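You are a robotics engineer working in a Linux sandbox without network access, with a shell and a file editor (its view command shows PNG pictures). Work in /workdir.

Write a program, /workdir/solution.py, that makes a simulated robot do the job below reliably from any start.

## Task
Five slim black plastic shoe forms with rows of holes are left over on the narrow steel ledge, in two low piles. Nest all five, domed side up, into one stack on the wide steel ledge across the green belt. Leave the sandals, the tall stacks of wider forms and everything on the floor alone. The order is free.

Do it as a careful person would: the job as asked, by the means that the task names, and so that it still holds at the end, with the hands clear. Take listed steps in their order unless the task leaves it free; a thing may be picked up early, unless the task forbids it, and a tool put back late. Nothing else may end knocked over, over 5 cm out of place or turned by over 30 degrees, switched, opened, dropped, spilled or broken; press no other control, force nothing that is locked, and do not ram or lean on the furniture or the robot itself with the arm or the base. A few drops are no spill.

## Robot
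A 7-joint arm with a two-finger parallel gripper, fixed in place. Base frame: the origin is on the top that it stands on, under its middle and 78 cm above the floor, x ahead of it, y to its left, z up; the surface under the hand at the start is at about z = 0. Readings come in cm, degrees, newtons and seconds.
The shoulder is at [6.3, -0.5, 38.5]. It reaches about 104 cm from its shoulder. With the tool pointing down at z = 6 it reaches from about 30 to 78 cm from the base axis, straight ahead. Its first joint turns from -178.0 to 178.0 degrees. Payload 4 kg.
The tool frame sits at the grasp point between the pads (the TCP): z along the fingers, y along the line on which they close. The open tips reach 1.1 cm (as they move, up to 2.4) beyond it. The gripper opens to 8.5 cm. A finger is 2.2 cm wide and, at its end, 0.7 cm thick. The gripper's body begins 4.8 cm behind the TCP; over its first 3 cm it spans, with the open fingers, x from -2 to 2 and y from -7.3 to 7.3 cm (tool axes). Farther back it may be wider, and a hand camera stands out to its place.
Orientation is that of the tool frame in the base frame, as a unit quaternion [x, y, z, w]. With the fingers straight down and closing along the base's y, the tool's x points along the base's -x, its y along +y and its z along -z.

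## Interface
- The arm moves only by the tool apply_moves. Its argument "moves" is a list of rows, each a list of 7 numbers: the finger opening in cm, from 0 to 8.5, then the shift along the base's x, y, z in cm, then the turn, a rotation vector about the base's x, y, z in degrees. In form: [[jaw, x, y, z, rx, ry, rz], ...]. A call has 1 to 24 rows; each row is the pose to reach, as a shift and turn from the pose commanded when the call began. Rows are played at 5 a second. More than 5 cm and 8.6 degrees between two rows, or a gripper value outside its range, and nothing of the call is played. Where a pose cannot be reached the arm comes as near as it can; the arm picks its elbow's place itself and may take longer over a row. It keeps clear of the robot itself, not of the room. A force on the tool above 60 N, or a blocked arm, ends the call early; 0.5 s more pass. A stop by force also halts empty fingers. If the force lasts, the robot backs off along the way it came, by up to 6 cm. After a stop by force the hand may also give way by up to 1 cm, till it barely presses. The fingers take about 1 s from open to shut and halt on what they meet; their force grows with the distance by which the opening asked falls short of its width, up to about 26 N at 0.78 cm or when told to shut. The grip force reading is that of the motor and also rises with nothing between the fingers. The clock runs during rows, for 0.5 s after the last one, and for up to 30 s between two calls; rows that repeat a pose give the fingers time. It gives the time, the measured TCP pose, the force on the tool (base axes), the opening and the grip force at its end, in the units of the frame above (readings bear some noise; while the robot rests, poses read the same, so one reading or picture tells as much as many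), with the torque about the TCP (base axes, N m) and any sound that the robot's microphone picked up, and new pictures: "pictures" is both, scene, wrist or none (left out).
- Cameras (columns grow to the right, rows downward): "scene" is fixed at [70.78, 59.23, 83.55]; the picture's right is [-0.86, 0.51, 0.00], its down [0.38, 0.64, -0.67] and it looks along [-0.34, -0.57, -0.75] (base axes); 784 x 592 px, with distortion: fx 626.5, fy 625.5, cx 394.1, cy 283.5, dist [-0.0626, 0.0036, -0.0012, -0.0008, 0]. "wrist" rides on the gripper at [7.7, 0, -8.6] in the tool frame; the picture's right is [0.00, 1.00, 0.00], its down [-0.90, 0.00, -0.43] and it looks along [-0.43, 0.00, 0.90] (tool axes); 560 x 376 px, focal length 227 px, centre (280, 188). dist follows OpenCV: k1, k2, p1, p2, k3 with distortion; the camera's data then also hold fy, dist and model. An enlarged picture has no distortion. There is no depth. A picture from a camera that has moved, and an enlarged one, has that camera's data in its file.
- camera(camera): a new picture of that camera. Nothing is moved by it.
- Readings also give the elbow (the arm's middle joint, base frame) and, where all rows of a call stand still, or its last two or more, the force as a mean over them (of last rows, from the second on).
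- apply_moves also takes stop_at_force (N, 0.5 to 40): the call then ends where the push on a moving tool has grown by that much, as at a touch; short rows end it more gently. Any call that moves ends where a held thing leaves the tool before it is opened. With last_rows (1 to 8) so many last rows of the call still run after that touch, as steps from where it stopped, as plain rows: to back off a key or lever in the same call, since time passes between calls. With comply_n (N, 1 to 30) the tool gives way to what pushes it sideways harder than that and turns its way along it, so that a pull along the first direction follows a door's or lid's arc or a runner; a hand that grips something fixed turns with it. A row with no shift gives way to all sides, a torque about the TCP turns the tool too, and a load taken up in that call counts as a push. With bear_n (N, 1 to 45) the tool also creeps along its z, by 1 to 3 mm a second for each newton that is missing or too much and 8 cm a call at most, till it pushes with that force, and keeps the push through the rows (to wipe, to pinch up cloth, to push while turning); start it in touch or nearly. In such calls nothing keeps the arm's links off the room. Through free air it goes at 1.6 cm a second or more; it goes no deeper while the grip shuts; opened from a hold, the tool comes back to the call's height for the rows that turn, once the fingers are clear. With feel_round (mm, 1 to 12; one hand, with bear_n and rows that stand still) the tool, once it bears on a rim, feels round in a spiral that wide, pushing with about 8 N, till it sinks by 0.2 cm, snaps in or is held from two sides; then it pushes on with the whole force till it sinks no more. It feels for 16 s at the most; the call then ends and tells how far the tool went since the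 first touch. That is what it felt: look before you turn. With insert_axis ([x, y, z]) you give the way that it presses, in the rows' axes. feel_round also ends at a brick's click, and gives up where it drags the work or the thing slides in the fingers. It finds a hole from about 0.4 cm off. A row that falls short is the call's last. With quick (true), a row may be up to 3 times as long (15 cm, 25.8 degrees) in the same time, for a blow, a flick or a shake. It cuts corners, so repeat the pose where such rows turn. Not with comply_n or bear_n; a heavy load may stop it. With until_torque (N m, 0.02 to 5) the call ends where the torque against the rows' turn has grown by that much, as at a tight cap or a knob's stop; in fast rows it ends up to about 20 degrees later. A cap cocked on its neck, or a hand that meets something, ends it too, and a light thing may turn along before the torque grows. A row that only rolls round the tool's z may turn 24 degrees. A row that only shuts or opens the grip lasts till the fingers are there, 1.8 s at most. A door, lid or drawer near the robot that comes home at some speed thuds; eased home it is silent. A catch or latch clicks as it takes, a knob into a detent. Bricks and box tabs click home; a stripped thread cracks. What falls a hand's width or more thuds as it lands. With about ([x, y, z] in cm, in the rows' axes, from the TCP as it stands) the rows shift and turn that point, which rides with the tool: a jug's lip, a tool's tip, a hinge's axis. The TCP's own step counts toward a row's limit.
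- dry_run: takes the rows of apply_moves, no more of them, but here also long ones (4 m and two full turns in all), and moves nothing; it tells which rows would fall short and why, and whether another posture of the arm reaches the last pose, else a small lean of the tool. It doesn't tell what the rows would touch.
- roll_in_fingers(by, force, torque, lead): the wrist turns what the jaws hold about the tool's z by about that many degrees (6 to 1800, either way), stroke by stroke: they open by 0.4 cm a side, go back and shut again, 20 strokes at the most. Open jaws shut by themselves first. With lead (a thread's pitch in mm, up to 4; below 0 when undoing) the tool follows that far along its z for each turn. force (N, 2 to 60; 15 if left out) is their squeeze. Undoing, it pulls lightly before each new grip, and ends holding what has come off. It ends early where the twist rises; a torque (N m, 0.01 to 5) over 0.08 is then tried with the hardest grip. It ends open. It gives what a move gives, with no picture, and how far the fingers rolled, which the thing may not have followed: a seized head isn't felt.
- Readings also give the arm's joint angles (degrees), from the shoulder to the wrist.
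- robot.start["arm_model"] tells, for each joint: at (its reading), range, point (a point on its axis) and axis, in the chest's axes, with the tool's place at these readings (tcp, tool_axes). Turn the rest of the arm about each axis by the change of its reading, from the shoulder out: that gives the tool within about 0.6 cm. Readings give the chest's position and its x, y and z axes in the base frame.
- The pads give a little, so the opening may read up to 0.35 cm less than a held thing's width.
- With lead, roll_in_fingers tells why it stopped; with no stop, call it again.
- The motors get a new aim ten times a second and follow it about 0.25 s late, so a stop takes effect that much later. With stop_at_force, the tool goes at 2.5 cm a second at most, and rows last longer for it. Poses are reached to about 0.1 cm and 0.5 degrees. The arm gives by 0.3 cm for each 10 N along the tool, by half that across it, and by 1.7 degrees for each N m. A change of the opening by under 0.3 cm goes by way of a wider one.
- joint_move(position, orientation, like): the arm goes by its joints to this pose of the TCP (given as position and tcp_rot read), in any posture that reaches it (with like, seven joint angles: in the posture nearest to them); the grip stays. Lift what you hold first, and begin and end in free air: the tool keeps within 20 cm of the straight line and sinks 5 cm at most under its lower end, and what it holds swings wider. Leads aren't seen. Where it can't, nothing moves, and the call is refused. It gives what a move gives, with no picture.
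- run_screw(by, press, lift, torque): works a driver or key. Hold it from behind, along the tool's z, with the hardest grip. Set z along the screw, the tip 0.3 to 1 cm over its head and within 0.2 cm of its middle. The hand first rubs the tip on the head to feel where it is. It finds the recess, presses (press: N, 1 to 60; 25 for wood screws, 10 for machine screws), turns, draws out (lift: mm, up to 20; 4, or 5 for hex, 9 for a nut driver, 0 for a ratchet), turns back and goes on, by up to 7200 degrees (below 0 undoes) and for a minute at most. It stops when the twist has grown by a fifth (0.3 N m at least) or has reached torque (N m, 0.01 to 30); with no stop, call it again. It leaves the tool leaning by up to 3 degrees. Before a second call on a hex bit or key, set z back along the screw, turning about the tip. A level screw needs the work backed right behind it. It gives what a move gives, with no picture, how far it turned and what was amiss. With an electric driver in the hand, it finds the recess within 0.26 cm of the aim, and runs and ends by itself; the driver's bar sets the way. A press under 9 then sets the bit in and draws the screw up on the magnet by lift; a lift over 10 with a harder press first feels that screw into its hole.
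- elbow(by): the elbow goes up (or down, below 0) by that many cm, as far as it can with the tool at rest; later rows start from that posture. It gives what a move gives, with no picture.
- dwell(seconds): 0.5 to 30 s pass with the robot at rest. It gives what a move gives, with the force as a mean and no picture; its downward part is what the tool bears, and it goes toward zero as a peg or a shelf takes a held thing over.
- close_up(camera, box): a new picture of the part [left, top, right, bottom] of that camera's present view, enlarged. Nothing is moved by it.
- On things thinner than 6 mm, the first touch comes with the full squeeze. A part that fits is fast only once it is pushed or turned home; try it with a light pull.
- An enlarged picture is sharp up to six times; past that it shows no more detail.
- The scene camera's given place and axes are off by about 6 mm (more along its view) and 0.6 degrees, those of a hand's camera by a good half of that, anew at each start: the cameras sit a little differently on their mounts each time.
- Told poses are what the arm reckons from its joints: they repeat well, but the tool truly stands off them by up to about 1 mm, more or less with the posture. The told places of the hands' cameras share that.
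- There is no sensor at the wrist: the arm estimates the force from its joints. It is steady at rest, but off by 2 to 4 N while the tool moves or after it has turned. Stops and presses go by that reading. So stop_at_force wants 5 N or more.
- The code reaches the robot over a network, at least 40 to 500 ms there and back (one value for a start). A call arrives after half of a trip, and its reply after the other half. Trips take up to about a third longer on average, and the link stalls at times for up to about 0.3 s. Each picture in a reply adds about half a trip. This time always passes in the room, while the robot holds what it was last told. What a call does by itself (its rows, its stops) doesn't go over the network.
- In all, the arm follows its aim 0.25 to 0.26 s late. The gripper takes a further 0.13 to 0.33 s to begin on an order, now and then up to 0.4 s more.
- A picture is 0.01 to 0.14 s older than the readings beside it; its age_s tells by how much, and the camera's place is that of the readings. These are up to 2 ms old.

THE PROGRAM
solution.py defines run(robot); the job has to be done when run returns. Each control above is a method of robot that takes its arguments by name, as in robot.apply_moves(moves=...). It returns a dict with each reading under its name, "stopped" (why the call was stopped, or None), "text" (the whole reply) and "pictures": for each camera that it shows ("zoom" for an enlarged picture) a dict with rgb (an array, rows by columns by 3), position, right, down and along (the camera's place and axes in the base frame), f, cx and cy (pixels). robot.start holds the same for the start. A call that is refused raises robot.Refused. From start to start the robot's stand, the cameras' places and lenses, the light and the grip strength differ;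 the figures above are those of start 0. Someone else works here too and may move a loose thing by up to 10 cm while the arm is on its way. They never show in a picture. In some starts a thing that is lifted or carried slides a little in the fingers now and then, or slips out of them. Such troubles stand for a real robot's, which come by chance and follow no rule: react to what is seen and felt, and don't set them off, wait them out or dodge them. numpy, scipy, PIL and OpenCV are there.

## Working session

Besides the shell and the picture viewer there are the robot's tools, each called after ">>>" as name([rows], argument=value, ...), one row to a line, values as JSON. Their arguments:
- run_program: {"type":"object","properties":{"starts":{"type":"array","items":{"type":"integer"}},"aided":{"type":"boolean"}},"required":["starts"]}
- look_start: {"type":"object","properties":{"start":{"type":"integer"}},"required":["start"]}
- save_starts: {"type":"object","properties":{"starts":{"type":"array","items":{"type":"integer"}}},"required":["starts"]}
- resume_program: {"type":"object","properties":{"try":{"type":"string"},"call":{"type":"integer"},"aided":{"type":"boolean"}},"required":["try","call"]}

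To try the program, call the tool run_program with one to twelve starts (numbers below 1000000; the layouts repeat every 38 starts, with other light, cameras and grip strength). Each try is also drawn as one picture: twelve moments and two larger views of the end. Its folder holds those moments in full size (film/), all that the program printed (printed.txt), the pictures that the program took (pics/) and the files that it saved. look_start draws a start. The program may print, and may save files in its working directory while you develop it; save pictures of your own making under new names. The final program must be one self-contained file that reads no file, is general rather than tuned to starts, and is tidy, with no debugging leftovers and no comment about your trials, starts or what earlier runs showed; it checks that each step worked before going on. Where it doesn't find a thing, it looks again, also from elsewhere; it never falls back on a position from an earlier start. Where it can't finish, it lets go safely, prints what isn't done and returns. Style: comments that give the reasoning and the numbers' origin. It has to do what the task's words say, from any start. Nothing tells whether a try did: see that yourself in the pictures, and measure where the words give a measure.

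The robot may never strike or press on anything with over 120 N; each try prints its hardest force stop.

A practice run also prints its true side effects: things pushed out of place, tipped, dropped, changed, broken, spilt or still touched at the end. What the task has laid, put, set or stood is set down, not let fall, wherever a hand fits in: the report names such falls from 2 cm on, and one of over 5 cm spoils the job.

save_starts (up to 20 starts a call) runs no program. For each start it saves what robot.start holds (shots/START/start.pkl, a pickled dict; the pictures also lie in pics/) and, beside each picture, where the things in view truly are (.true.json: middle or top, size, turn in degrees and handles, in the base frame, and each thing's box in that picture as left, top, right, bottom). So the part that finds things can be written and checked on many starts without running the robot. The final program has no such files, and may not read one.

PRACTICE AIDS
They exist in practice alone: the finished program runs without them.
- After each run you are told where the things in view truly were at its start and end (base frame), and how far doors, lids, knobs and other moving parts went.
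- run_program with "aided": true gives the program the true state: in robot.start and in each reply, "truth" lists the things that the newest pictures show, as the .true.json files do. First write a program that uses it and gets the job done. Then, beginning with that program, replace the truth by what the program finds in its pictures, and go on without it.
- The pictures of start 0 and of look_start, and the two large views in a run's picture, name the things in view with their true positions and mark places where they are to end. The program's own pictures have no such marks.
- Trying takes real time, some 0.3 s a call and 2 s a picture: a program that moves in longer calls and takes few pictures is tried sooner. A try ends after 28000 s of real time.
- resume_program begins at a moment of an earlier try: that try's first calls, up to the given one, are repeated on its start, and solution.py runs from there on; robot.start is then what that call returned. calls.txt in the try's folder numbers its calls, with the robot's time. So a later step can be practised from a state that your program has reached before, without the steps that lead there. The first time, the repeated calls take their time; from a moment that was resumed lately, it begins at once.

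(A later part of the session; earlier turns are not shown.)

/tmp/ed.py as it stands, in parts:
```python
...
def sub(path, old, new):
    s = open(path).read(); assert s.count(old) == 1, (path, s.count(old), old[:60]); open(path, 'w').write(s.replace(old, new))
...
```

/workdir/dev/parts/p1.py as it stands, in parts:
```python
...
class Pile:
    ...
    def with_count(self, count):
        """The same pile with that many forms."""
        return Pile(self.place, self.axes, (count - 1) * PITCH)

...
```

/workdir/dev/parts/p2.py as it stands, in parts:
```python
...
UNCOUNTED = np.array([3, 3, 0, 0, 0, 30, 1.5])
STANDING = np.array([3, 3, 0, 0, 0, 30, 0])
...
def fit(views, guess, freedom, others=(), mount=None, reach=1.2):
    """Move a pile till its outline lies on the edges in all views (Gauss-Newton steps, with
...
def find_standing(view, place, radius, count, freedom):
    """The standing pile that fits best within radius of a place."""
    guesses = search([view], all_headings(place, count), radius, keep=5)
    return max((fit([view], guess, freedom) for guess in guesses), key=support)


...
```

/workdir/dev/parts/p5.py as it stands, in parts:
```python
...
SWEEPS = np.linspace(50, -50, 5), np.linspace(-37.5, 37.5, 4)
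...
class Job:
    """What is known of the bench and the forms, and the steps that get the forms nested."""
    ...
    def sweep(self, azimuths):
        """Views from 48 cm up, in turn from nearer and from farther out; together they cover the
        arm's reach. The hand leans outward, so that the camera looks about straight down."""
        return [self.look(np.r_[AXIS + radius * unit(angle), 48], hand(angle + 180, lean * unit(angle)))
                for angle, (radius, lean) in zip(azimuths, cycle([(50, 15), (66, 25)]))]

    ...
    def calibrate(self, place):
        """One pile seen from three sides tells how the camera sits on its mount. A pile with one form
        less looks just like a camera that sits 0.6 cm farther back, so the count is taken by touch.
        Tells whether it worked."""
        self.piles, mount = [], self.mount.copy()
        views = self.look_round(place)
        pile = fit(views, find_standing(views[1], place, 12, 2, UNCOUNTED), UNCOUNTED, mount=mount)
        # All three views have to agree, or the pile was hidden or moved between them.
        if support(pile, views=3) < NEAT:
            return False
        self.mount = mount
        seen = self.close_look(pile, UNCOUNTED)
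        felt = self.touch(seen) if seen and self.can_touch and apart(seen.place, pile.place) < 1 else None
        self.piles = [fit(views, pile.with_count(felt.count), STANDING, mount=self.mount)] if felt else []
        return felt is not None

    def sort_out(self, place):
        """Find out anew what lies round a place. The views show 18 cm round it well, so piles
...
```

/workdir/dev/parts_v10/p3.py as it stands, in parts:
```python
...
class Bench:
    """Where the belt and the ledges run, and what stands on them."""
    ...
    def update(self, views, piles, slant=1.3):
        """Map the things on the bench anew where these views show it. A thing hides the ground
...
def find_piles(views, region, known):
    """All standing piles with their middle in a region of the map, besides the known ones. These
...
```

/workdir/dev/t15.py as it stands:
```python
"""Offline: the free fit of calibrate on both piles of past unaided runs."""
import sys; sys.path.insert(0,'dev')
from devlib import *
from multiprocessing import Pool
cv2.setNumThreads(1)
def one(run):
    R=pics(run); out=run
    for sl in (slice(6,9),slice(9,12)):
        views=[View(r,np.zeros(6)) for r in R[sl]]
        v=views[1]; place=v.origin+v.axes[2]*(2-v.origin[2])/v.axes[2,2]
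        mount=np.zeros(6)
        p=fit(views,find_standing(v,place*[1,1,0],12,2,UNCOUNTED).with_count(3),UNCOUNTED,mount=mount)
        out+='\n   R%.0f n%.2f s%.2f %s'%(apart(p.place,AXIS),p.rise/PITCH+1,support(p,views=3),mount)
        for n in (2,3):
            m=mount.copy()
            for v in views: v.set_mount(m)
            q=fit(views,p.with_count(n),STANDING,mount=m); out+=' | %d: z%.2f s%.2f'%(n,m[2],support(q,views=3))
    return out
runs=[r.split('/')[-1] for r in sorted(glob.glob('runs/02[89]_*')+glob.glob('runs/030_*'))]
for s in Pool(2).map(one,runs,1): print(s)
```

```bash
cd /workdir; cat dev/mkstate.py dev/parts/x4.py dev/parts/x3.py dev/parts/m0.py | cut -c1-220; sed -n 196,216p runs/030_start116/calls.txt; cat runs/030_start116/printed.txt
```

```text
import sys,pickle; sys.path.insert(0,'/workdir/dev')
from replay import replay
run=sys.argv[1]
ns,job=replay(run,int(sys.argv[2]),sys.argv[3])
pickle.dump((job.bench.__dict__,job.mount,[(p.place,p.axes,p.rise) for p in job.piles]),open(f'/tmp/state_{run}.pkl','wb'))
print(run,[(p.place.round(1),p.count) for p in job.piles])

# dev: drop carried forms on purpose
import zlib
_move = Arm.move; _carry = Job.carry; _S = dict(on=False, n=0, rng=None)
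def _carry2(self, held, goal):
    if _S['rng'] is None: _S['rng'] = np.random.default_rng(zlib.crc32(self.arm.robot.start['pictures']['wrist']['rgb'].tobytes()))
    _S['on'] = _S['n'] < 4 and _S['rng'].random() < 0.75 and any(apart(p.place, self.arm.place) < 22 and self.bench.narrow[cell_of(p.place)] > -5 for p in self.piles)
    return _carry(self, held, goal)
def _move2(self, poses, *a, **k):
    if _S['on']:
        _S['on'] = False; _S['n'] += 1; rng = _S['rng']
        _move(self, poses[:rng.integers(2, 7)], *a, **k)
        _move(self, [(self.place + rng.uniform(0, 2) * UP, rotation(rng.normal(0, 9, 3)) @ self.axes)])
        self.fingers(OPEN); _LOG.append('DROPPED'); return False
    return _move(self, poses, *a, **k)
Job.carry = _carry2; Arm.move = _move2

def _invert(self):
    """dev: lay a form on its back by the reverse of turn_over"""
    arm = self.arm
    pile = min([p for p in self.piles if p is not self.stack], key=lambda p: (not self.grippable(p), -p.count))
    pile = self.count_by_touch(pile); held = self.pick(pile)
    g = self.bench.turning_place(arm.place, self.piles); ahead = g.axes[:, 1]
    goal = Pile.standing(g.place, g.heading + 180)
    if not (self.carry(held, goal) and self.lower()):
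        self.let_go(); self.sort_out(arm.place); return
    grip = arm.place * [1, 1, 0] + 0.3 * UP
    def leaning(angle, grip):
        axes = hand(g.heading, angle * ahead[:2]); return grip - 1.0 * axes[:, 2], axes
    arm.fingers(OPEN); self.lift_off(); arm.travel(grip + 22 * UP, hand(g.heading)); arm.move([leaning(0, grip + 8 * UP), leaning(-62, grip + 8 * UP + 3 * ahead)])
    arm.move([leaning(-62, grip + 1.5 * UP + 3 * ahead)]); arm.feel(leaning(-62, grip + .8 * UP)[0]); arm.fingers(SHUT)
    print('w', arm.width)
    arm.move([leaning(-62, grip + 9.5 * UP), leaning(50, grip + 9.5 * UP)]); self.lower()
    p = arm.place; self.let_go(); self.sort_out(p); print([_d(p) for p in self.piles])
_work = Job.work
def _survey2(self, f=Job.survey):
    f(self); self.move_one(list(self.piles)); _invert(self)
Job.survey = _survey2
import numpy as np, cv2, pickle
from scipy.spatial.transform import Rotation
def wrap(a): return (a+180.0)%360.0-180.0
def unit(d): return np.array([np.cos(np.radians(d)),np.sin(np.radians(d))])
def bearing(v): return float(np.degrees(np.arctan2(v[1],v[0])))
def turn(v): return Rotation.from_rotvec(v,degrees=True).as_matrix()
def hand(heading,lean=(0,0)):
    return turn([lean[1],-lean[0],0])@turn([0,0,heading])@np.diag([-1.,1,-1])
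def heading_and_lean(R):
    z=R[:,2]; lean=np.degrees(np.arccos(np.clip(-z[2],-1,1)))*z[:2]/max(np.hypot(*z[:2]),1e-9)
    return bearing(-(turn([lean[1],-lean[0],0]).T@R)[:,0]),lean
AXIS=np.array([6.,0.]); SH=np.array([6,0,38.5])
class Arm:
    def __init__(s,robot):
        s.robot=robot; s.reply=robot.start; s.jaw=8.5; s.sync()
    def sync(s):
        s.p=np.array(s.reply['position'],float); s.R=Rotation.from_quat(s.reply['tcp_rot']).as_matrix()
    def play(s,poses,step=4.0,jaw=None,hold=0,pictures=None,**kw):
        if jaw is not None: s.jaw=jaw
        rows=[]; p,R=s.p,s.R
        for q,Q in poses:
            q=np.array(q,float); rv=Rotation.from_matrix(Q@R.T).as_rotvec(degrees=True)
            n=int(max(1,np.ceil(np.linalg.norm(q-p)/step),np.ceil(np.linalg.norm(rv)/7.5)))
            rows+=[(p+(q-p)*t,turn(rv*t)@R) for t in np.arange(1,n+1)/n]; p,R=q,Q
        rows+=[rows[-1]]*hold
        while rows:
            part,rows=rows[:22],rows[22:]
            mv=[[s.jaw,*(q-s.p),*Rotation.from_matrix(Q@s.R.T).as_rotvec(degrees=True)] for q,Q in part]
            k=dict(kw)
            if pictures and not rows: k['pictures']=pictures
            s.reply=s.robot.apply_moves(moves=np.round(mv,3).tolist(),**k)
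            s.p,s.R=part[-1]
            if s.reply['stopped']: s.sync(); return False
        return True
    def travel(s,p,R,**kw):
        p=np.array(p,float); h0,l0=heading_and_lean(s.R); h1,l1=heading_and_lean(R)
        daz=wrap(bearing((p-31*R[:,2])[:2]-AXIS)-bearing((s.p-31*s.R[:,2])[:2]-AXIS))
        j7=s.reply['joint angles'][6]; dh=wrap(j7+h1-h0-daz)-j7+daz
        a0,a1=bearing(s.p[:2]-AXIS),bearing(p[:2]-AXIS); r0,r1=np.hypot(*(s.p[:2]-AXIS)),np.hypot(*(p[:2]-AXIS))
        L=np.sqrt((r1-r0)**2+(np.radians(a1-a0)*max(r0,r1))**2+(p[2]-s.p[2])**2)
        n=int(max(1,np.ceil(L/3.9),np.ceil(np.hypot(dh,np.hypot(*(l1-l0)))/7.2)))
        return s.play([(np.r_[AXIS+(r0+(r1-r0)*t)*unit(a0+(a1-a0)*t),s.p[2]+(p[2]-s.p[2])*t],hand(h0+dh*t,l0+(l1-l0)*t)) for t in np.arange(1,n+1)/n],**kw)
196 572.6 s apply_moves
197 577.0 s apply_moves
198 590.4 s apply_moves
199 592.8 s apply_moves
200 597.1 s apply_moves
201 601.6 s apply_moves
202 616.2 s apply_moves
203 618.8 s apply_moves
204 623.1 s apply_moves
205 627.4 s apply_moves
206 641.8 s apply_moves
207 643.7 s apply_moves
208 647.9 s apply_moves
209 652.0 s apply_moves
210 662.2 s apply_moves
211 664.8 s apply_moves
212 669.0 s apply_moves
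213 673.1 s apply_moves
214 680.9 s apply_moves
215 682.7 s apply_moves
216 687.0 s apply_moves
A form slipped out of the fingers.
A form slipped out of the fingers.
A form slipped out of the fingers.
Not done: 4 of 5 forms are nested on the wide ledge, 1 can't be found, and others are left at: none.
```

View /tmp/v/a.png

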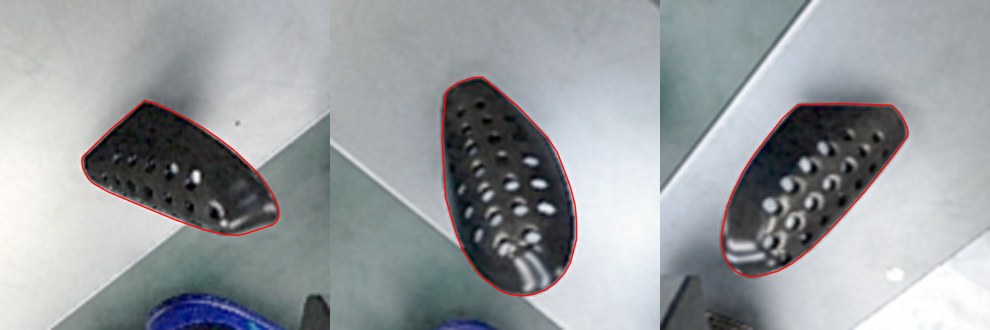

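```bash
cd /workdir; python3 - <<'EOF'
import sys; sys.path.insert(0,'/tmp')
from ed import *
sub('/workdir/dev/parts/p5.py','find_standing(views[1], place, 12, 2, UNCOUNTED), UNCOUNTED, mount=mount)','find_standing(views[1], place, 12, 3, STANDING), UNCOUNTED, mount=mount)')
EOF
sed -i 's/12,2,UNCOUNTED).with_count(3)/12,3,STANDING)/' dev/t15.py; python3 dev/t15.py | cut -c1-20 | paste - - - | awk '{print $4,$8}' | tr '\n' ' '
cat > dev/parts/x6.py <<'EOF'

def _survey(self):
    self.mount = np.array([0.26,-0.24,-0.15,0.14,0.12,0.08])
    views = self.sweep(SWEEPS[0]); self.bench = Bench(views)
    for p in find_piles(views, self.bench.ground & (self.bench.wide > 0), []): self.sort_out(p.place)
    self.sort_out(np.array([65., -8, 0]))
    self.bench.update(views, self.piles)
Job.survey = _survey
EOF
dev/build.sh dev x6.py; python3 dev/t12.py
```

```text
s0.99 s1.00 s0.98 s1.00 s0.99 s1.00 s1.00 s1.00 s0.97 s1.00 s0.99 s1.00 s0.99 s0.99 s1.00 s1.00 s0.97 s1.00 s0.98 s1.00 s1.00 s1.00 s0.98 s1.00 s1.00 s1.00 s0.98 s1.00 s1.00 s1.00 s0.98 s0.41 s1.00 s1.00 s1.00 s0.99 s0.97 s1.00 s0.99 s1.00 s0.99 s0.98 s0.97 s1.00 1450 /workdir/solution.py
017_start23_333 BAD 30s P(43.4,46.2,2.6 h-132 t0 n2 s0.99) P(42.8,45.6,4.5 h-132 t2 n1 s0.97) | (43.5,46.1,2.3 h-131 t0) (43.4,46.0,2.9 h-131 t0) (43.3,45.9,3.5 h-131 t0) (43.2,45.8,4.1 h-131 t0) (42.9,45.5,4.6 h-131 t1)
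018_start24_073 BAD 40s P(62.6,-7.3,2.3 h-175 t0 n1 s0.99) P(76.8,0.9,2.3 h124 t0 n1 s0.97) P(76.3,1.6,3.3 h123 t1 n1 s1.00) | (76.4,1.7,3.4 h123 t1) (76.6,1.3,2.9 h123 t0) (76.8,1.0,2.3 h123 t0) (62.6,-7.2,2.3 h-175 t0)
018_start27_099 BAD 18s P(43.6,47.2,2.3 h-131 t0 n1 s0.99) P(43.0,46.5,3.3 h-131 t1 n1 s0.99) | (43.6,47.3,2.3 h-131 t0) (43.3,46.9,2.9 h-131 t0) (43.0,46.6,3.4 h-131 t1)
021_start42_032 BAD 9s P(50.5,42.3,2.9 h-56 t0 n3 s0.93) P(50.4,42.5,3.2 h-57 t9 n1 s0.88) | (50.7,42.1,3.4 h-57 t1) (50.4,42.4,2.9 h-57 t0) (50.2,42.8,2.3 h-57 t0)
021_start42_224 BAD 10s P(65.6,-10.1,3.2 h172 t0 n4 s0.86) P(66.0,-10.2,4.9 h173 t9 n1 s1.00) | (65.3,-9.9,2.9 h172 t0) (65.8,-10.0,2.3 h172 t0) (65.0,-9.9,3.4 h172 t0) (66.1,-10.1,5.0 h172 t9)
021_start42_240 BAD 19s P(65.6,-10.0,2.9 h172 t0 n3 s0.00) P(50.6,-7.9,2.3 h-178 t0 n1 s0.95) P(50.7,-7.8,2.7 h178 t9 n1 s0.91) | (65.3,-9.9,2.9 h172 t0) (65.8,-10.0,2.3 h172 t0) (65.0,-9.9,3.4 h172 t0) (40.3,-6.4,1.3 h-30 t143) (50.8,-7.7,2.7 h178 t9)
22 of 28 max time 40
```

>>> resume_program(try="030_start116", call=196)

```text
start 116: the program ran to its end; ended at 989 s after 146 calls; force stops 0; side effects: none; picture: runs/031_start116/film.png
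truly, at the start (base frame, cm): slim shoe form middle [77.6, 1.8, 3.6], turned 33.0 degrees; slim shoe form middle [77.6, 1.9, 2.9], turned 33.0 degrees; slim shoe form middle [77.6, 1.9, 2.3], turned 33.0 degrees; slim shoe form middle [63.6, -14.9, 3.0], turned 92.0 degrees; slim shoe form middle [63.6, -14.9, 2.3], turned 92.0 degrees; wide shoe form middle [50.6, -25.2, 14.0], turned 46.0 degrees; wide shoe form middle [50.7, -25.3, 13.4], turned 46.0 degrees; wide shoe form middle [50.7, -25.4, 12.8], turned 46.0 degrees; wide shoe form middle [50.8, -25.4, 12.2], turned 46.0 degrees; wide shoe form middle [50.8, -25.5, 11.6], turned 46.0 degrees; wide shoe form middle [50.9, -25.5, 11.0], turned 46.0 degrees; wide shoe form middle [51.0, -25.6, 10.5], turned 46.0 degrees; wide shoe form middle [51.0, -25.7, 9.9], turned 46.0 degrees; wide shoe form middle [44.3, -32.9, 13.4], turned 45.0 degrees; wide shoe form middle [51.1, -25.7, 9.3], turned 46.0 degrees; wide shoe form middle [44.4, -33.0, 12.8], turned 45.0 degrees
truly, at the end (base frame, cm): slim shoe form middle [44.6, 46.3, 2.3], turned 147.0 degrees; slim shoe form middle [44.6, 46.3, 2.9], turned 147.0 degrees; slim shoe form middle [44.5, 46.2, 3.5], turned 147.0 degrees; slim shoe form middle [44.5, 46.2, 4.1], turned 147.0 degrees; slim shoe form middle [44.5, 46.2, 4.7], turned 147.0 degrees; sandal strap middle [68.2, 25.9, 5.7], turned to -0.0 degrees (shut 0.0, open 125.0); sandal strap middle [58.3, 17.7, 5.7], turned to -0.0 degrees (shut 0.0, open 125.0); sandal middle [68.9, 24.1, 3.5], turned 28.0 degrees; sandal middle [59.8, 16.4, 3.5], turned 43.0 degrees
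truly, parts that move: sandal strap turns from 0 (shut) to 125 (open) degrees: -0 at the start, -0 to -0 on the way, -0 at the end; sandal strap turns from 0 (shut) to 125 (open) degrees: -0 at the start, -0 to -0 on the way, -0 at the end; sandal strap turns from 0 (shut) to 125 (open) degrees: -0 at the start, -0 to -0 on the way, -0 at the end; sandal strap turns from 0 (shut) to 125 (open) degrees: -0 at the start, -0 to -0 on the way, -0 at the end; sandal strap turns from 0 (shut) to 125 (open) degrees: -0 at the start, -0 to -0 on the way, -0 at the end; sandal strap turns from 0 (shut) to 125 (open) degrees: -0 at the start, -0 to -0 on the way, -0 at the end; sandal strap turns from 0 (shut) to 125 (open) degrees: -0 at the start, -0 to -0 on the way, -0 at the end; sandal strap turns from 0 (shut) to 125 (open) degrees: -0 at the start, -0 to -0 on the way, -0 at the end
A form can't be gripped as it lies, and is moved aside first.
A form slipped out of the fingers.
A form slipped out of the fingers.
A form slipped out of the fingers.
A form slid in the fingers.
Done: all 5 forms are nested on the wide ledge.
calls 146 {'sort_out': 7, 'push': 1, 'pick': 5} lost 3
```

```bash
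cd /workdir; python3 - <<'EOF'
import sys; sys.path.insert(0,'/tmp')
from ed import *
sub('/workdir/dev/parts/p5.py','''        pile = fit(views, find_standing(views[1], place, 12, 3, STANDING), UNCOUNTED, mount=mount)
''','''        guess = find_standing(views[1], place, 12, 2, UNCOUNTED)
        pile = fit(views, guess.with_count(3), UNCOUNTED, mount=mount)      # from amid the counts there can be
''')
EOF
python3 dev/lh.py 031_start116 | cut -c1-200 | head -60; grep -n -A14 '> push' runs/031_start116/log.txt | cut -c1-170; dev/build.sh dev
```

```text
9 SO  [(44.3,45.9 h-124 n4)] 
       true 
13 SO  [(44.3,45.9 h-124 n4) (64.2,-7.1,3.0 h-162 t58 n1)] 
15 push [(64.2,-7.1,3.0 h-162 t58 n1)]
25 SO  [(44.3,45.9 h-124 n4) (62.8,-7.6 h-161 n1)] 
34 pick [(62.8,-7.7 h-162 n1)]
  ! #41 apply22 t721.9 p[75.26, 41.64, 6.35] w4.04 J7 1 stopped in row 13: the held thing left the tool; the comma
47 SO  [(44.3,45.9 h-124 n4) (76.4,39.7 h-149 n1)] 
56 pick [(76.5,39.6 h-149 n1)]
  ! #62 apply22 t776.9 p[71.72, 45.48, 4.99] w4.99 J7 4 stopped in row 7: the held thing left the tool; the comman
68 SO  [(44.3,45.9 h-124 n4) (71.4,45.1 h-141 n1)] 
77 pick [(71.4,45.0 h-141 n1)]
  ! #83 apply22 t837.1 p[38.15, 31.95, 4.22] w5.35 J7 18 stopped in row 22: the held thing left the tool; the comm
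89 SO  [(44.3,45.9 h-124 n4) (38.9,32.6 h-136 n1)] 
98 pick [(38.9,32.5 h-136 n1)]
106 < nest False 
113 SO  [(35.7,33.2 h-123 n1) (44.3,45.9 h-124 n4)] 
124 pick [(36.4,25.1 h-127 n1)]
23:> push [P(64.2,-7.1,3.0 h-162 t58 n1.00 s1.00)]
24-      #16 apply5 t648.7 p[67.85, -5.88, 17.32] w8.52 f[-1.6, -0.3, 0.6] J7 6 el[40.0, -1.0, 63.0]  
25-      #17 apply3 t652.0 p[67.85, -5.89, 17.31] w0.00 f[-1.7, 0.5, 0.4] J7 6 el[40.0, -1.0, 63.0]  
26-      #18 apply20 t656.8 p[67.73, -5.96, 7.61] w0.00 f[1.1, -1.4, -0.8] J7 7 el[43.0, -1.0, 58.0]  
27-      #19 apply11 t660.6 p[60.82, -8.18, 7.68] w0.00 f[-1.0, -1.8, -0.8] J7 11 el[41.0, -2.0, 62.0]  
28-      #20 apply1 t661.6 p[60.73, -8.29, 11.69] w0.00 f[-1.1, -1.4, -0.1] J7 11 el[39.0, -2.0, 64.0]  
29-      #21 apply2 t662.7 p[60.7, -8.22, 16.7] w0.00 f[-0.3, -0.7, -0.4] J7 10 el[37.0, -2.0, 67.0]  
30-      #22 apply3 t665.3 p[60.74, -8.23, 16.68] w8.52 f[-0.1, -0.7, 1.0] J7 10 el[37.0, -2.0, 67.0]  
31-> sort_out [[63.2, -7.4, 4.2]]
32-      #23 apply18 t669.7 p[61.9, -18.37, 21.98] w8.52 f[1.6, -1.4, -1.7] J7 -54 el[38.0, -8.0, 64.0] PIC  
33-      #24 apply17 t674.1 p[63.6, -7.41, 23.18] w8.52 f[0.6, -0.9, 0.3] J7 10 el[31.0, -1.0, 72.0] PIC  
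34-      #25 apply17 t678.4 p[64.7, 3.42, 21.98] w8.52 f[1.5, -1.6, 1.0] J7 66 el[38.0, 5.0, 65.0] PIC  
35-< sort_out None | [P(44.3,45.9,0.0 h-124 t0 n4.00 s0.91) P(62.8,-7.6,0.0 h-161 t0 n1.00 s0.99)]
36-< push None | [P(44.3,45.9,0.0 h-124 t0 n4.00 s0.91) P(62.8,-7.6,0.0 h-161 t0 n1.00 s0.99)]
37-< move_one None | [P(44.3,45.9,0.0 h-124 t0 n4.00 s0.91) P(62.8,-7.6,0.0 h-161 t0 n1.00 s0.99)]
1443 /workdir/solution.py
```

>>> run_program(starts=[115,113])

```text
start 115: the program ran to its end; ended at 658 s after 245 calls; force stops 1, the hardest at 60 N; side effects: none; picture: runs/032_start115/film.png
truly, at the start (base frame, cm): slim shoe form middle [42.6, 40.6, 3.6], turned -147.0 degrees; wide steel ledge top [111.4, 30.1, 0.0], turned -135.0 degrees; slim shoe form middle [42.6, 40.6, 2.9], turned -147.0 degrees; slim shoe form middle [42.6, 40.5, 2.3], turned -147.0 degrees; slim shoe form middle [56.6, 57.3, 3.0], turned -88.0 degrees; slim shoe form middle [56.6, 57.3, 2.3], turned -88.0 degrees
truly, at the end (base frame, cm): slim shoe form middle [62.1, -23.7, 2.3], turned 67.0 degrees; wide steel ledge top [111.4, 30.1, 0.0], turned -135.0 degrees; slim shoe form middle [62.1, -23.7, 2.9], turned 67.0 degrees; slim shoe form middle [62.1, -23.7, 3.5], turned 67.0 degrees; slim shoe form middle [62.0, -23.7, 4.1], turned 67.0 degrees; slim shoe form middle [62.1, -23.7, 4.7], turned 67.0 degrees; emergency stop middle [44.8, -44.9, 10.0], slid to 0.0 (shut 0.0, open 0.8); direction switch middle [37.8, -41.8, 8.5], turned to 0.0 degrees (shut 0.0, open 90.0); sandal strap middle [32.3, -5.2, 5.7], turned to -0.0 degrees (shut 0.0, open 125.0); sandal middle [30.6, -4.2, 3.5], turned -131.0 degrees; speed dial middle [31.4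, -48.1, 8.5], turned to 50.0 degrees (shut 0.0, open 100.0); sandal strap middle [52.1, 16.5, 5.7], turned to -0.0 degrees (shut 0.0, open 125.0); sandal middle [22.0, -12.1, 3.5], turned -138.0 degrees
truly, parts that move: sandal strap turns from 0 (shut) to 125 (open) degrees: -0 at the start, -0 to -0 on the way, -0 at the end; emergency stop slides from 0 (shut) to 8 (open) mm: 0 at the start, 0 to 0 on the way, 0 at the end; direction switch turns from 0 (shut) to 90 (open) degrees: 0 at the start, 0 to 0 on the way, 0 at the end; speed dial turns from 0 (shut) to 100 (open) degrees: 50 at the start, 50 to 50 on the way, 50 at the end; stop button slides from 0 (shut) to 5 (open) mm: -0 at the start, -0 to -0 on the way, -0 at the end; main switch turns from 0 (shut) to 90 (open) degrees: 90 at the start, 90 to 90 on the way, 90 at the end; sandal strap turns from 0 (shut) to 125 (open) degrees: -0 at the start, -0 to -0 on the way, -0 at the end; sandal strap turns from 0 (shut) to 125 (open) degrees: -0 at the start, -0 to -0 on the way, -0 at the end
A form slipped out of the fingers.
A form can't be gripped as it lies, and is moved aside first.
A form slid in the fingers.
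A form slipped out of the fingers.
Done: all 5 forms are nested on the wide ledge.
calls 245 {'sort_out': 5, 'pick': 8, 'pinch': 1} lost 2

start 113: the program ran to its end; ended at 537 s after 223 calls; force stops 0; side effects: none; picture: runs/032_start113/film.png
truly, at the start (base frame, cm): slim shoe form middle [77.6, 1.8, 3.6], turned 33.0 degrees; wide steel ledge top [8.8, 12.4, 0.0], turned 45.0 degrees; slim shoe form middle [77.6, 1.9, 2.9], turned 33.0 degrees; slim shoe form middle [77.6, 1.9, 2.3], turned 33.0 degrees; slim shoe form middle [63.6, -14.9, 3.0], turned 92.0 degrees; slim shoe form middle [63.6, -14.9, 2.3], turned 92.0 degrees; sandal strap middle [58.3, 17.7, 5.7], turned to -0.0 degrees (shut 0.0, open 125.0); sandal strap middle [68.2, 25.9, 5.7], turned to -0.0 degrees (shut 0.0, open 125.0); sandal middle [59.8, 16.4, 3.5], turned 43.0 degrees; sandal strap middle [45.5, 2.1, 5.7], turned to -0.0 degrees (shut 0.0, open 125.0); sandal middle [68.9, 24.1, 3.5], turned 28.0 degrees; sandal middle [47.1, 0.9, 3.5], turned 43.0 degrees
truly, at the end (base frame, cm): slim shoe form middle [47.8, 50.6, 2.3], turned 145.0 degrees; wide steel ledge top [8.8, 12.4, 0.0], turned 45.0 degrees; slim shoe form middle [47.6, 50.3, 2.9], turned 145.0 degrees; slim shoe form middle [47.5, 50.3, 3.5], turned 145.0 degrees; slim shoe form middle [47.5, 50.3, 4.1], turned 145.0 degrees; slim shoe form middle [47.5, 50.3, 4.7], turned 145.0 degrees; sandal strap middle [68.2, 25.9, 5.7], turned to -0.0 degrees (shut 0.0, open 125.0); sandal strap middle [58.3, 17.7, 5.7], turned to -0.0 degrees (shut 0.0, open 125.0); sandal middle [68.9, 24.1, 3.5], turned 28.0 degrees; sandal middle [59.8, 16.4, 3.5], turned 43.0 degrees; sandal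 strap middle [87.9, 47.7, 5.7], turned to -0.0 degrees (shut 0.0, open 125.0); sandal middle [89.6, 46.6, 3.5], turned 49.0 degrees
truly, parts that move: sandal strap turns from 0 (shut) to 125 (open) degrees: -0 at the start, -0 to -0 on the way, -0 at the end; sandal strap turns from 0 (shut) to 125 (open) degrees: -0 at the start, -0 to -0 on the way, -0 at the end; sandal strap turns from 0 (shut) to 125 (open) degrees: -0 at the start, -0 to -0 on the way, -0 at the end; sandal strap turns from 0 (shut) to 125 (open) degrees: -0 at the start, -0 to -0 on the way, -0 at the end; sandal strap turns from 0 (shut) to 125 (open) degrees: -0 at the start, -0 to -0 on the way, -0 at the end; sandal strap turns from 0 (shut) to 125 (open) degrees: -0 at the start, -0 to -0 on the way, -0 at the end; sandal strap turns from 0 (shut) to 125 (open) degrees: -0 at the start, -0 to -0 on the way, -0 at the end; direction switch turns from 0 (shut) to 90 (open) degrees: 0 at the start, 0 to 0 on the way, 0 at the end
The stack needs a second look.
A form slid in the fingers.
A form slid in the fingers.
Done: all 5 forms are nested on the wide ledge.
calls 223 {'sort_out': 4, 'pick': 8} lost 0
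```

```bash
cd /workdir; python3 dev/lh.py 032_start115 | cut -c1-220; grep -n -i -E "60 N|force on|above" runs/032_start115/log.txt | cut -c1-250; echo; python3 dev/lh.py 032_start113 | cut -c1-220; grep -n calibrate runs/032_start11*/log.txt | cut -c1-250
```

```text
19 SO  [(42.6,40.5 h-57 n3) (56.5,57.3 h2 n2)] 
       true 
29 pick [(42.6,40.4 h-57 n3)]
  ! #33 apply22 t102.0 p[36.72, 34.29, 7.34] w5.04 J7 65 stopped in row 9: the held thing left the tool; the comma
40 SO  [(56.5,57.3 h2 n2) (38.2,38.1 h-58 n2) (37.1,35.5,1.8 h-80 t32 n1)] 
42 pinch [(37.1,35.5,1.8 h-80 t32 n1)]
55 SO  [(56.5,57.3 h2 n2) (28.5,28.3 h-117 n1) (38.0,38.4 h-65 n2)] 
65 pick [(23.9,22.5 h-112 n1)]
92 pick [(38.1,38.3 h-65 n2)]
97 < nest False 
  ! #98 apply13 t302.5 p[48.36, -17.67, 3.5] w6.03 J7 20 stopped in row 4: the force on the tool passed its limit 
104 SO  [(56.5,57.3 h2 n2) (38.1,38.3 h-65 n1) (46.5,-17.0 h158 n1) (61.1,-23.0 h157 n1)] 
113 pick [(46.4,-17.0 h158 n1)]
141 pick [(37.9,38.3 h-65 n1)]
171 pick [(56.6,57.5 h2 n2)]
200 pick [(56.7,57.5 h3 n1)]
  ! #206 apply22 t562.4 p[50.97, 49.34, 4.04] w5.32 J7 56 stopped in row 14: the held thing left the tool; the com
213 SO  [(61.7,-23.5 h158 n4) (53.7,45.3 h-52 n1)] 
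222 pick [(53.8,45.1 h-52 n1)]
18:      #13 apply21 t45.2 p[42.74, 40.44, 7.02] w2.56 f[0.1, -2.2, 2.2] J7 78 el[29.0, 26.0, 62.0] stopped in row 9: the force on the tool changed by as much as was aske 
41:      #26 apply21 t86.4 p[42.66, 40.54, 7.08] w2.48 f[-1.8, -0.7, 1.8] J7 87 el[27.0, 28.0, 62.0] stopped in row 9: the force on the tool changed by as much as was aske 
84:      #48 apply22 t159.4 p[31.15, 28.3, 5.79] w6.31 f[0.3, 1.1, 0.7] J7 40 el[22.0, 26.0, 67.0] stopped in row 9: the force on the tool changed by as much as was aske 
86:      #49 apply20 t160.8 p[31.12, 28.3, 5.79] w6.31 f[-0.3, -0.6, 0.6] J7 40 el[22.0, 26.0, 67.0] stopped in row 2: the force on the tool changed by as much as was aske 
109:      #62 apply21 t212.2 p[23.96, 22.5, 5.85] w2.52 f[-2.3, 0.2, 1.5] J7 43 el[26.0, 22.0, 68.0] stopped in row 12: the force on the tool changed by as much as was ask 
120:      #68 apply10 t225.3 p[24.65, 24.13, 1.08] w8.53 f[1.3, -0.5, 0.3] J7 41 el[29.0, 25.0, 63.0] stopped in row 6: the force on the tool changed by as much as was aske 
129:      #73 apply14 t239.7 p[62.65, -23.58, 1.55] w7.28 f[-0.6, -1.6, 1.0] J7 20 el[45.0, -8.0, 53.0] stopped in row 11: the force on the tool changed by as much as was ask 
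140:      #80 apply21 t252.8 p[61.24, -23.0, 5.89] w2.56 f[-0.3, 1.0, 0.4] J7 20 el[43.0, -7.0, 57.0] stopped in row 13: the force on the tool changed by as much as was ask 
160:      #89 apply21 t276.6 p[38.17, 38.35, 6.44] w2.52 f[-0.2, 0.9, 0.8] J7 57 el[30.0, 24.0, 64.0] stopped in row 11: the force on the tool changed by as much as was ask 
181:      #98 apply13 t302.5 p[48.36, -17.67, 3.5] w6.03 f[-0.6, -0.6, 1.0] J7 20 el[39.0, -9.0, 63.0] stopped in row 4: the force on the tool passed its limit at 60 N (the  
203:      #110 apply21 t337.2 p[46.31, -16.89, 5.85] w2.52 f[1.2, 3.3, -0.3] J7 23 el[37.0, -9.0, 66.0] stopped in row 13: the force on the tool changed by as much as was ask 
214:      #116 apply10 t350.3 p[48.05, -17.74, 1.09] w8.53 f[0.6, -0.8, 0.4] J7 22 el[40.0, -10.0, 61.0] stopped in row 6: the force on the tool changed by as much as was aske 
239:      #129 apply21 t373.2 p[61.44, -23.13, 6.48] w2.48 f[0.5, 1.1, 0.6] J7 13 el[42.0, -10.0, 58.0] stopped in row 11: the force on the tool changed by as much as was ask 
259:      #138 apply21 t397.2 p[37.98, 38.36, 5.84] w2.52 f[0.3, -1.2, -0.3] J7 48 el[32.0, 22.0, 63.0] stopped in row 13: the force on the tool changed by as much as was ask 
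270:      #144 apply10 t410.2 p[37.1, 39.93, 1.08] w8.53 f[0.2, 0.8, 0.7] J7 45 el[32.0, 25.0, 59.0] stopped in row 6: the force on the tool changed by as much as was aske 
296:      #158 apply21 t441.0 p[61.56, -23.3, 7.04] w2.52 f[-0.4, 1.1, 1.7] J7 7 el[41.0, -12.0, 59.0] stopped in row 9: the force on the tool changed by as much as was aske 
317:      #168 apply20 t468.6 p[56.44, 57.08, 6.54] w2.56 f[0.9, 0.0, 1.1] J7 128 el[36.0, 29.0, 44.0] stopped in row 11: the force on the tool changed by as much as was ask 
353:      #187 apply21 t514.8 p[61.9, -23.51, 7.68] w2.48 f[-0.6, 0.4, 0.1] J7 3 el[40.0, -14.0, 59.0] stopped in row 7: the force on the tool changed by as much as was aske 
374:      #197 apply20 t542.7 p[56.43, 57.25, 6.06] w2.52 f[0.8, -2.0, 0.9] J7 127 el[37.0, 29.0, 43.0] stopped in row 12: the force on the tool changed by as much as was ask 
385:      #203 apply10 t555.8 p[54.84, 57.41, 1.28] w8.53 f[0.2, 0.4, 1.9] J7 120 el[34.0, 31.0, 42.0] stopped in row 6: the force on the tool changed by as much as was aske 
416:      #219 apply21 t605.2 p[53.88, 45.16, 5.85] w2.56 f[1.4, 0.5, 0.9] J7 71 el[39.0, 22.0, 52.0] stopped in row 14: the force on the tool changed by as much as was ask 
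427:      #225 apply10 t618.2 p[52.71, 46.52, 1.08] w8.53 f[-1.4, 0.7, 1.6] J7 69 el[39.0, 24.0, 49.0] stopped in row 6: the force on the tool changed by as much as was aske 
453:      #239 apply21 t649.2 p[61.99, -23.61, 8.21] w2.52 f[0.2, 0.9, 0.9] J7 2 el[40.0, -14.0, 59.0] stopped in row 5: the force on the tool changed by as much as was aske 

17 SO  [(63.6,-15.0 h-178 n2) (77.6,1.8 h123 n3)] 
       true 
26 pick [(77.6,1.8 h123 n3)]
51 pick [(77.5,1.7 h123 n2)]
79 pick [(77.5,1.7 h123 n1)]
99 SO  [(63.6,-15.0 h-178 n2) (46.9,49.5 h-125 n2) (44.9,46.9,0.9 h-127 t9 n1)] 
101 pick [(44.9,46.9,0.9 h-127 t9 n1)]
105 < nest False 
112 SO  [(63.6,-15.0 h-178 n2) (37.7,36.7 h-124 n1) (46.8,49.4 h-125 n2)] 
121 pick [(37.8,36.7 h-124 n1)]
149 pick [(63.7,-15.1 h-178 n2)]
177 pick [(63.7,-15.1 h-179 n1)]
185 < nest False 
192 SO  [(38.6,37.4 h-122 n1) (47.4,50.1 h-126 n4)] 
201 pick [(38.6,37.4 h-122 n1)]
runs/032_start113/log.txt:7:> calibrate [[63.7, -14.4, 0.0]]
runs/032_start113/log.txt:21:< calibrate True | [P(63.6,-15.0,0.0 h-178 t0 n2.00 s0.99)] mount [ 0.09 -0.12 -0.55  0.05 -0.04  0.03]
runs/032_start115/log.txt:7:> calibrate [[42.7, 40.2, 0.0]]
runs/032_start115/log.txt:22:< calibrate True | [P(42.6,40.5,0.0 h-57 t0 n3.00 s0.97)] mount [ 0.32 -0.25 -0.65  0.12  0.05  0.07]
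```

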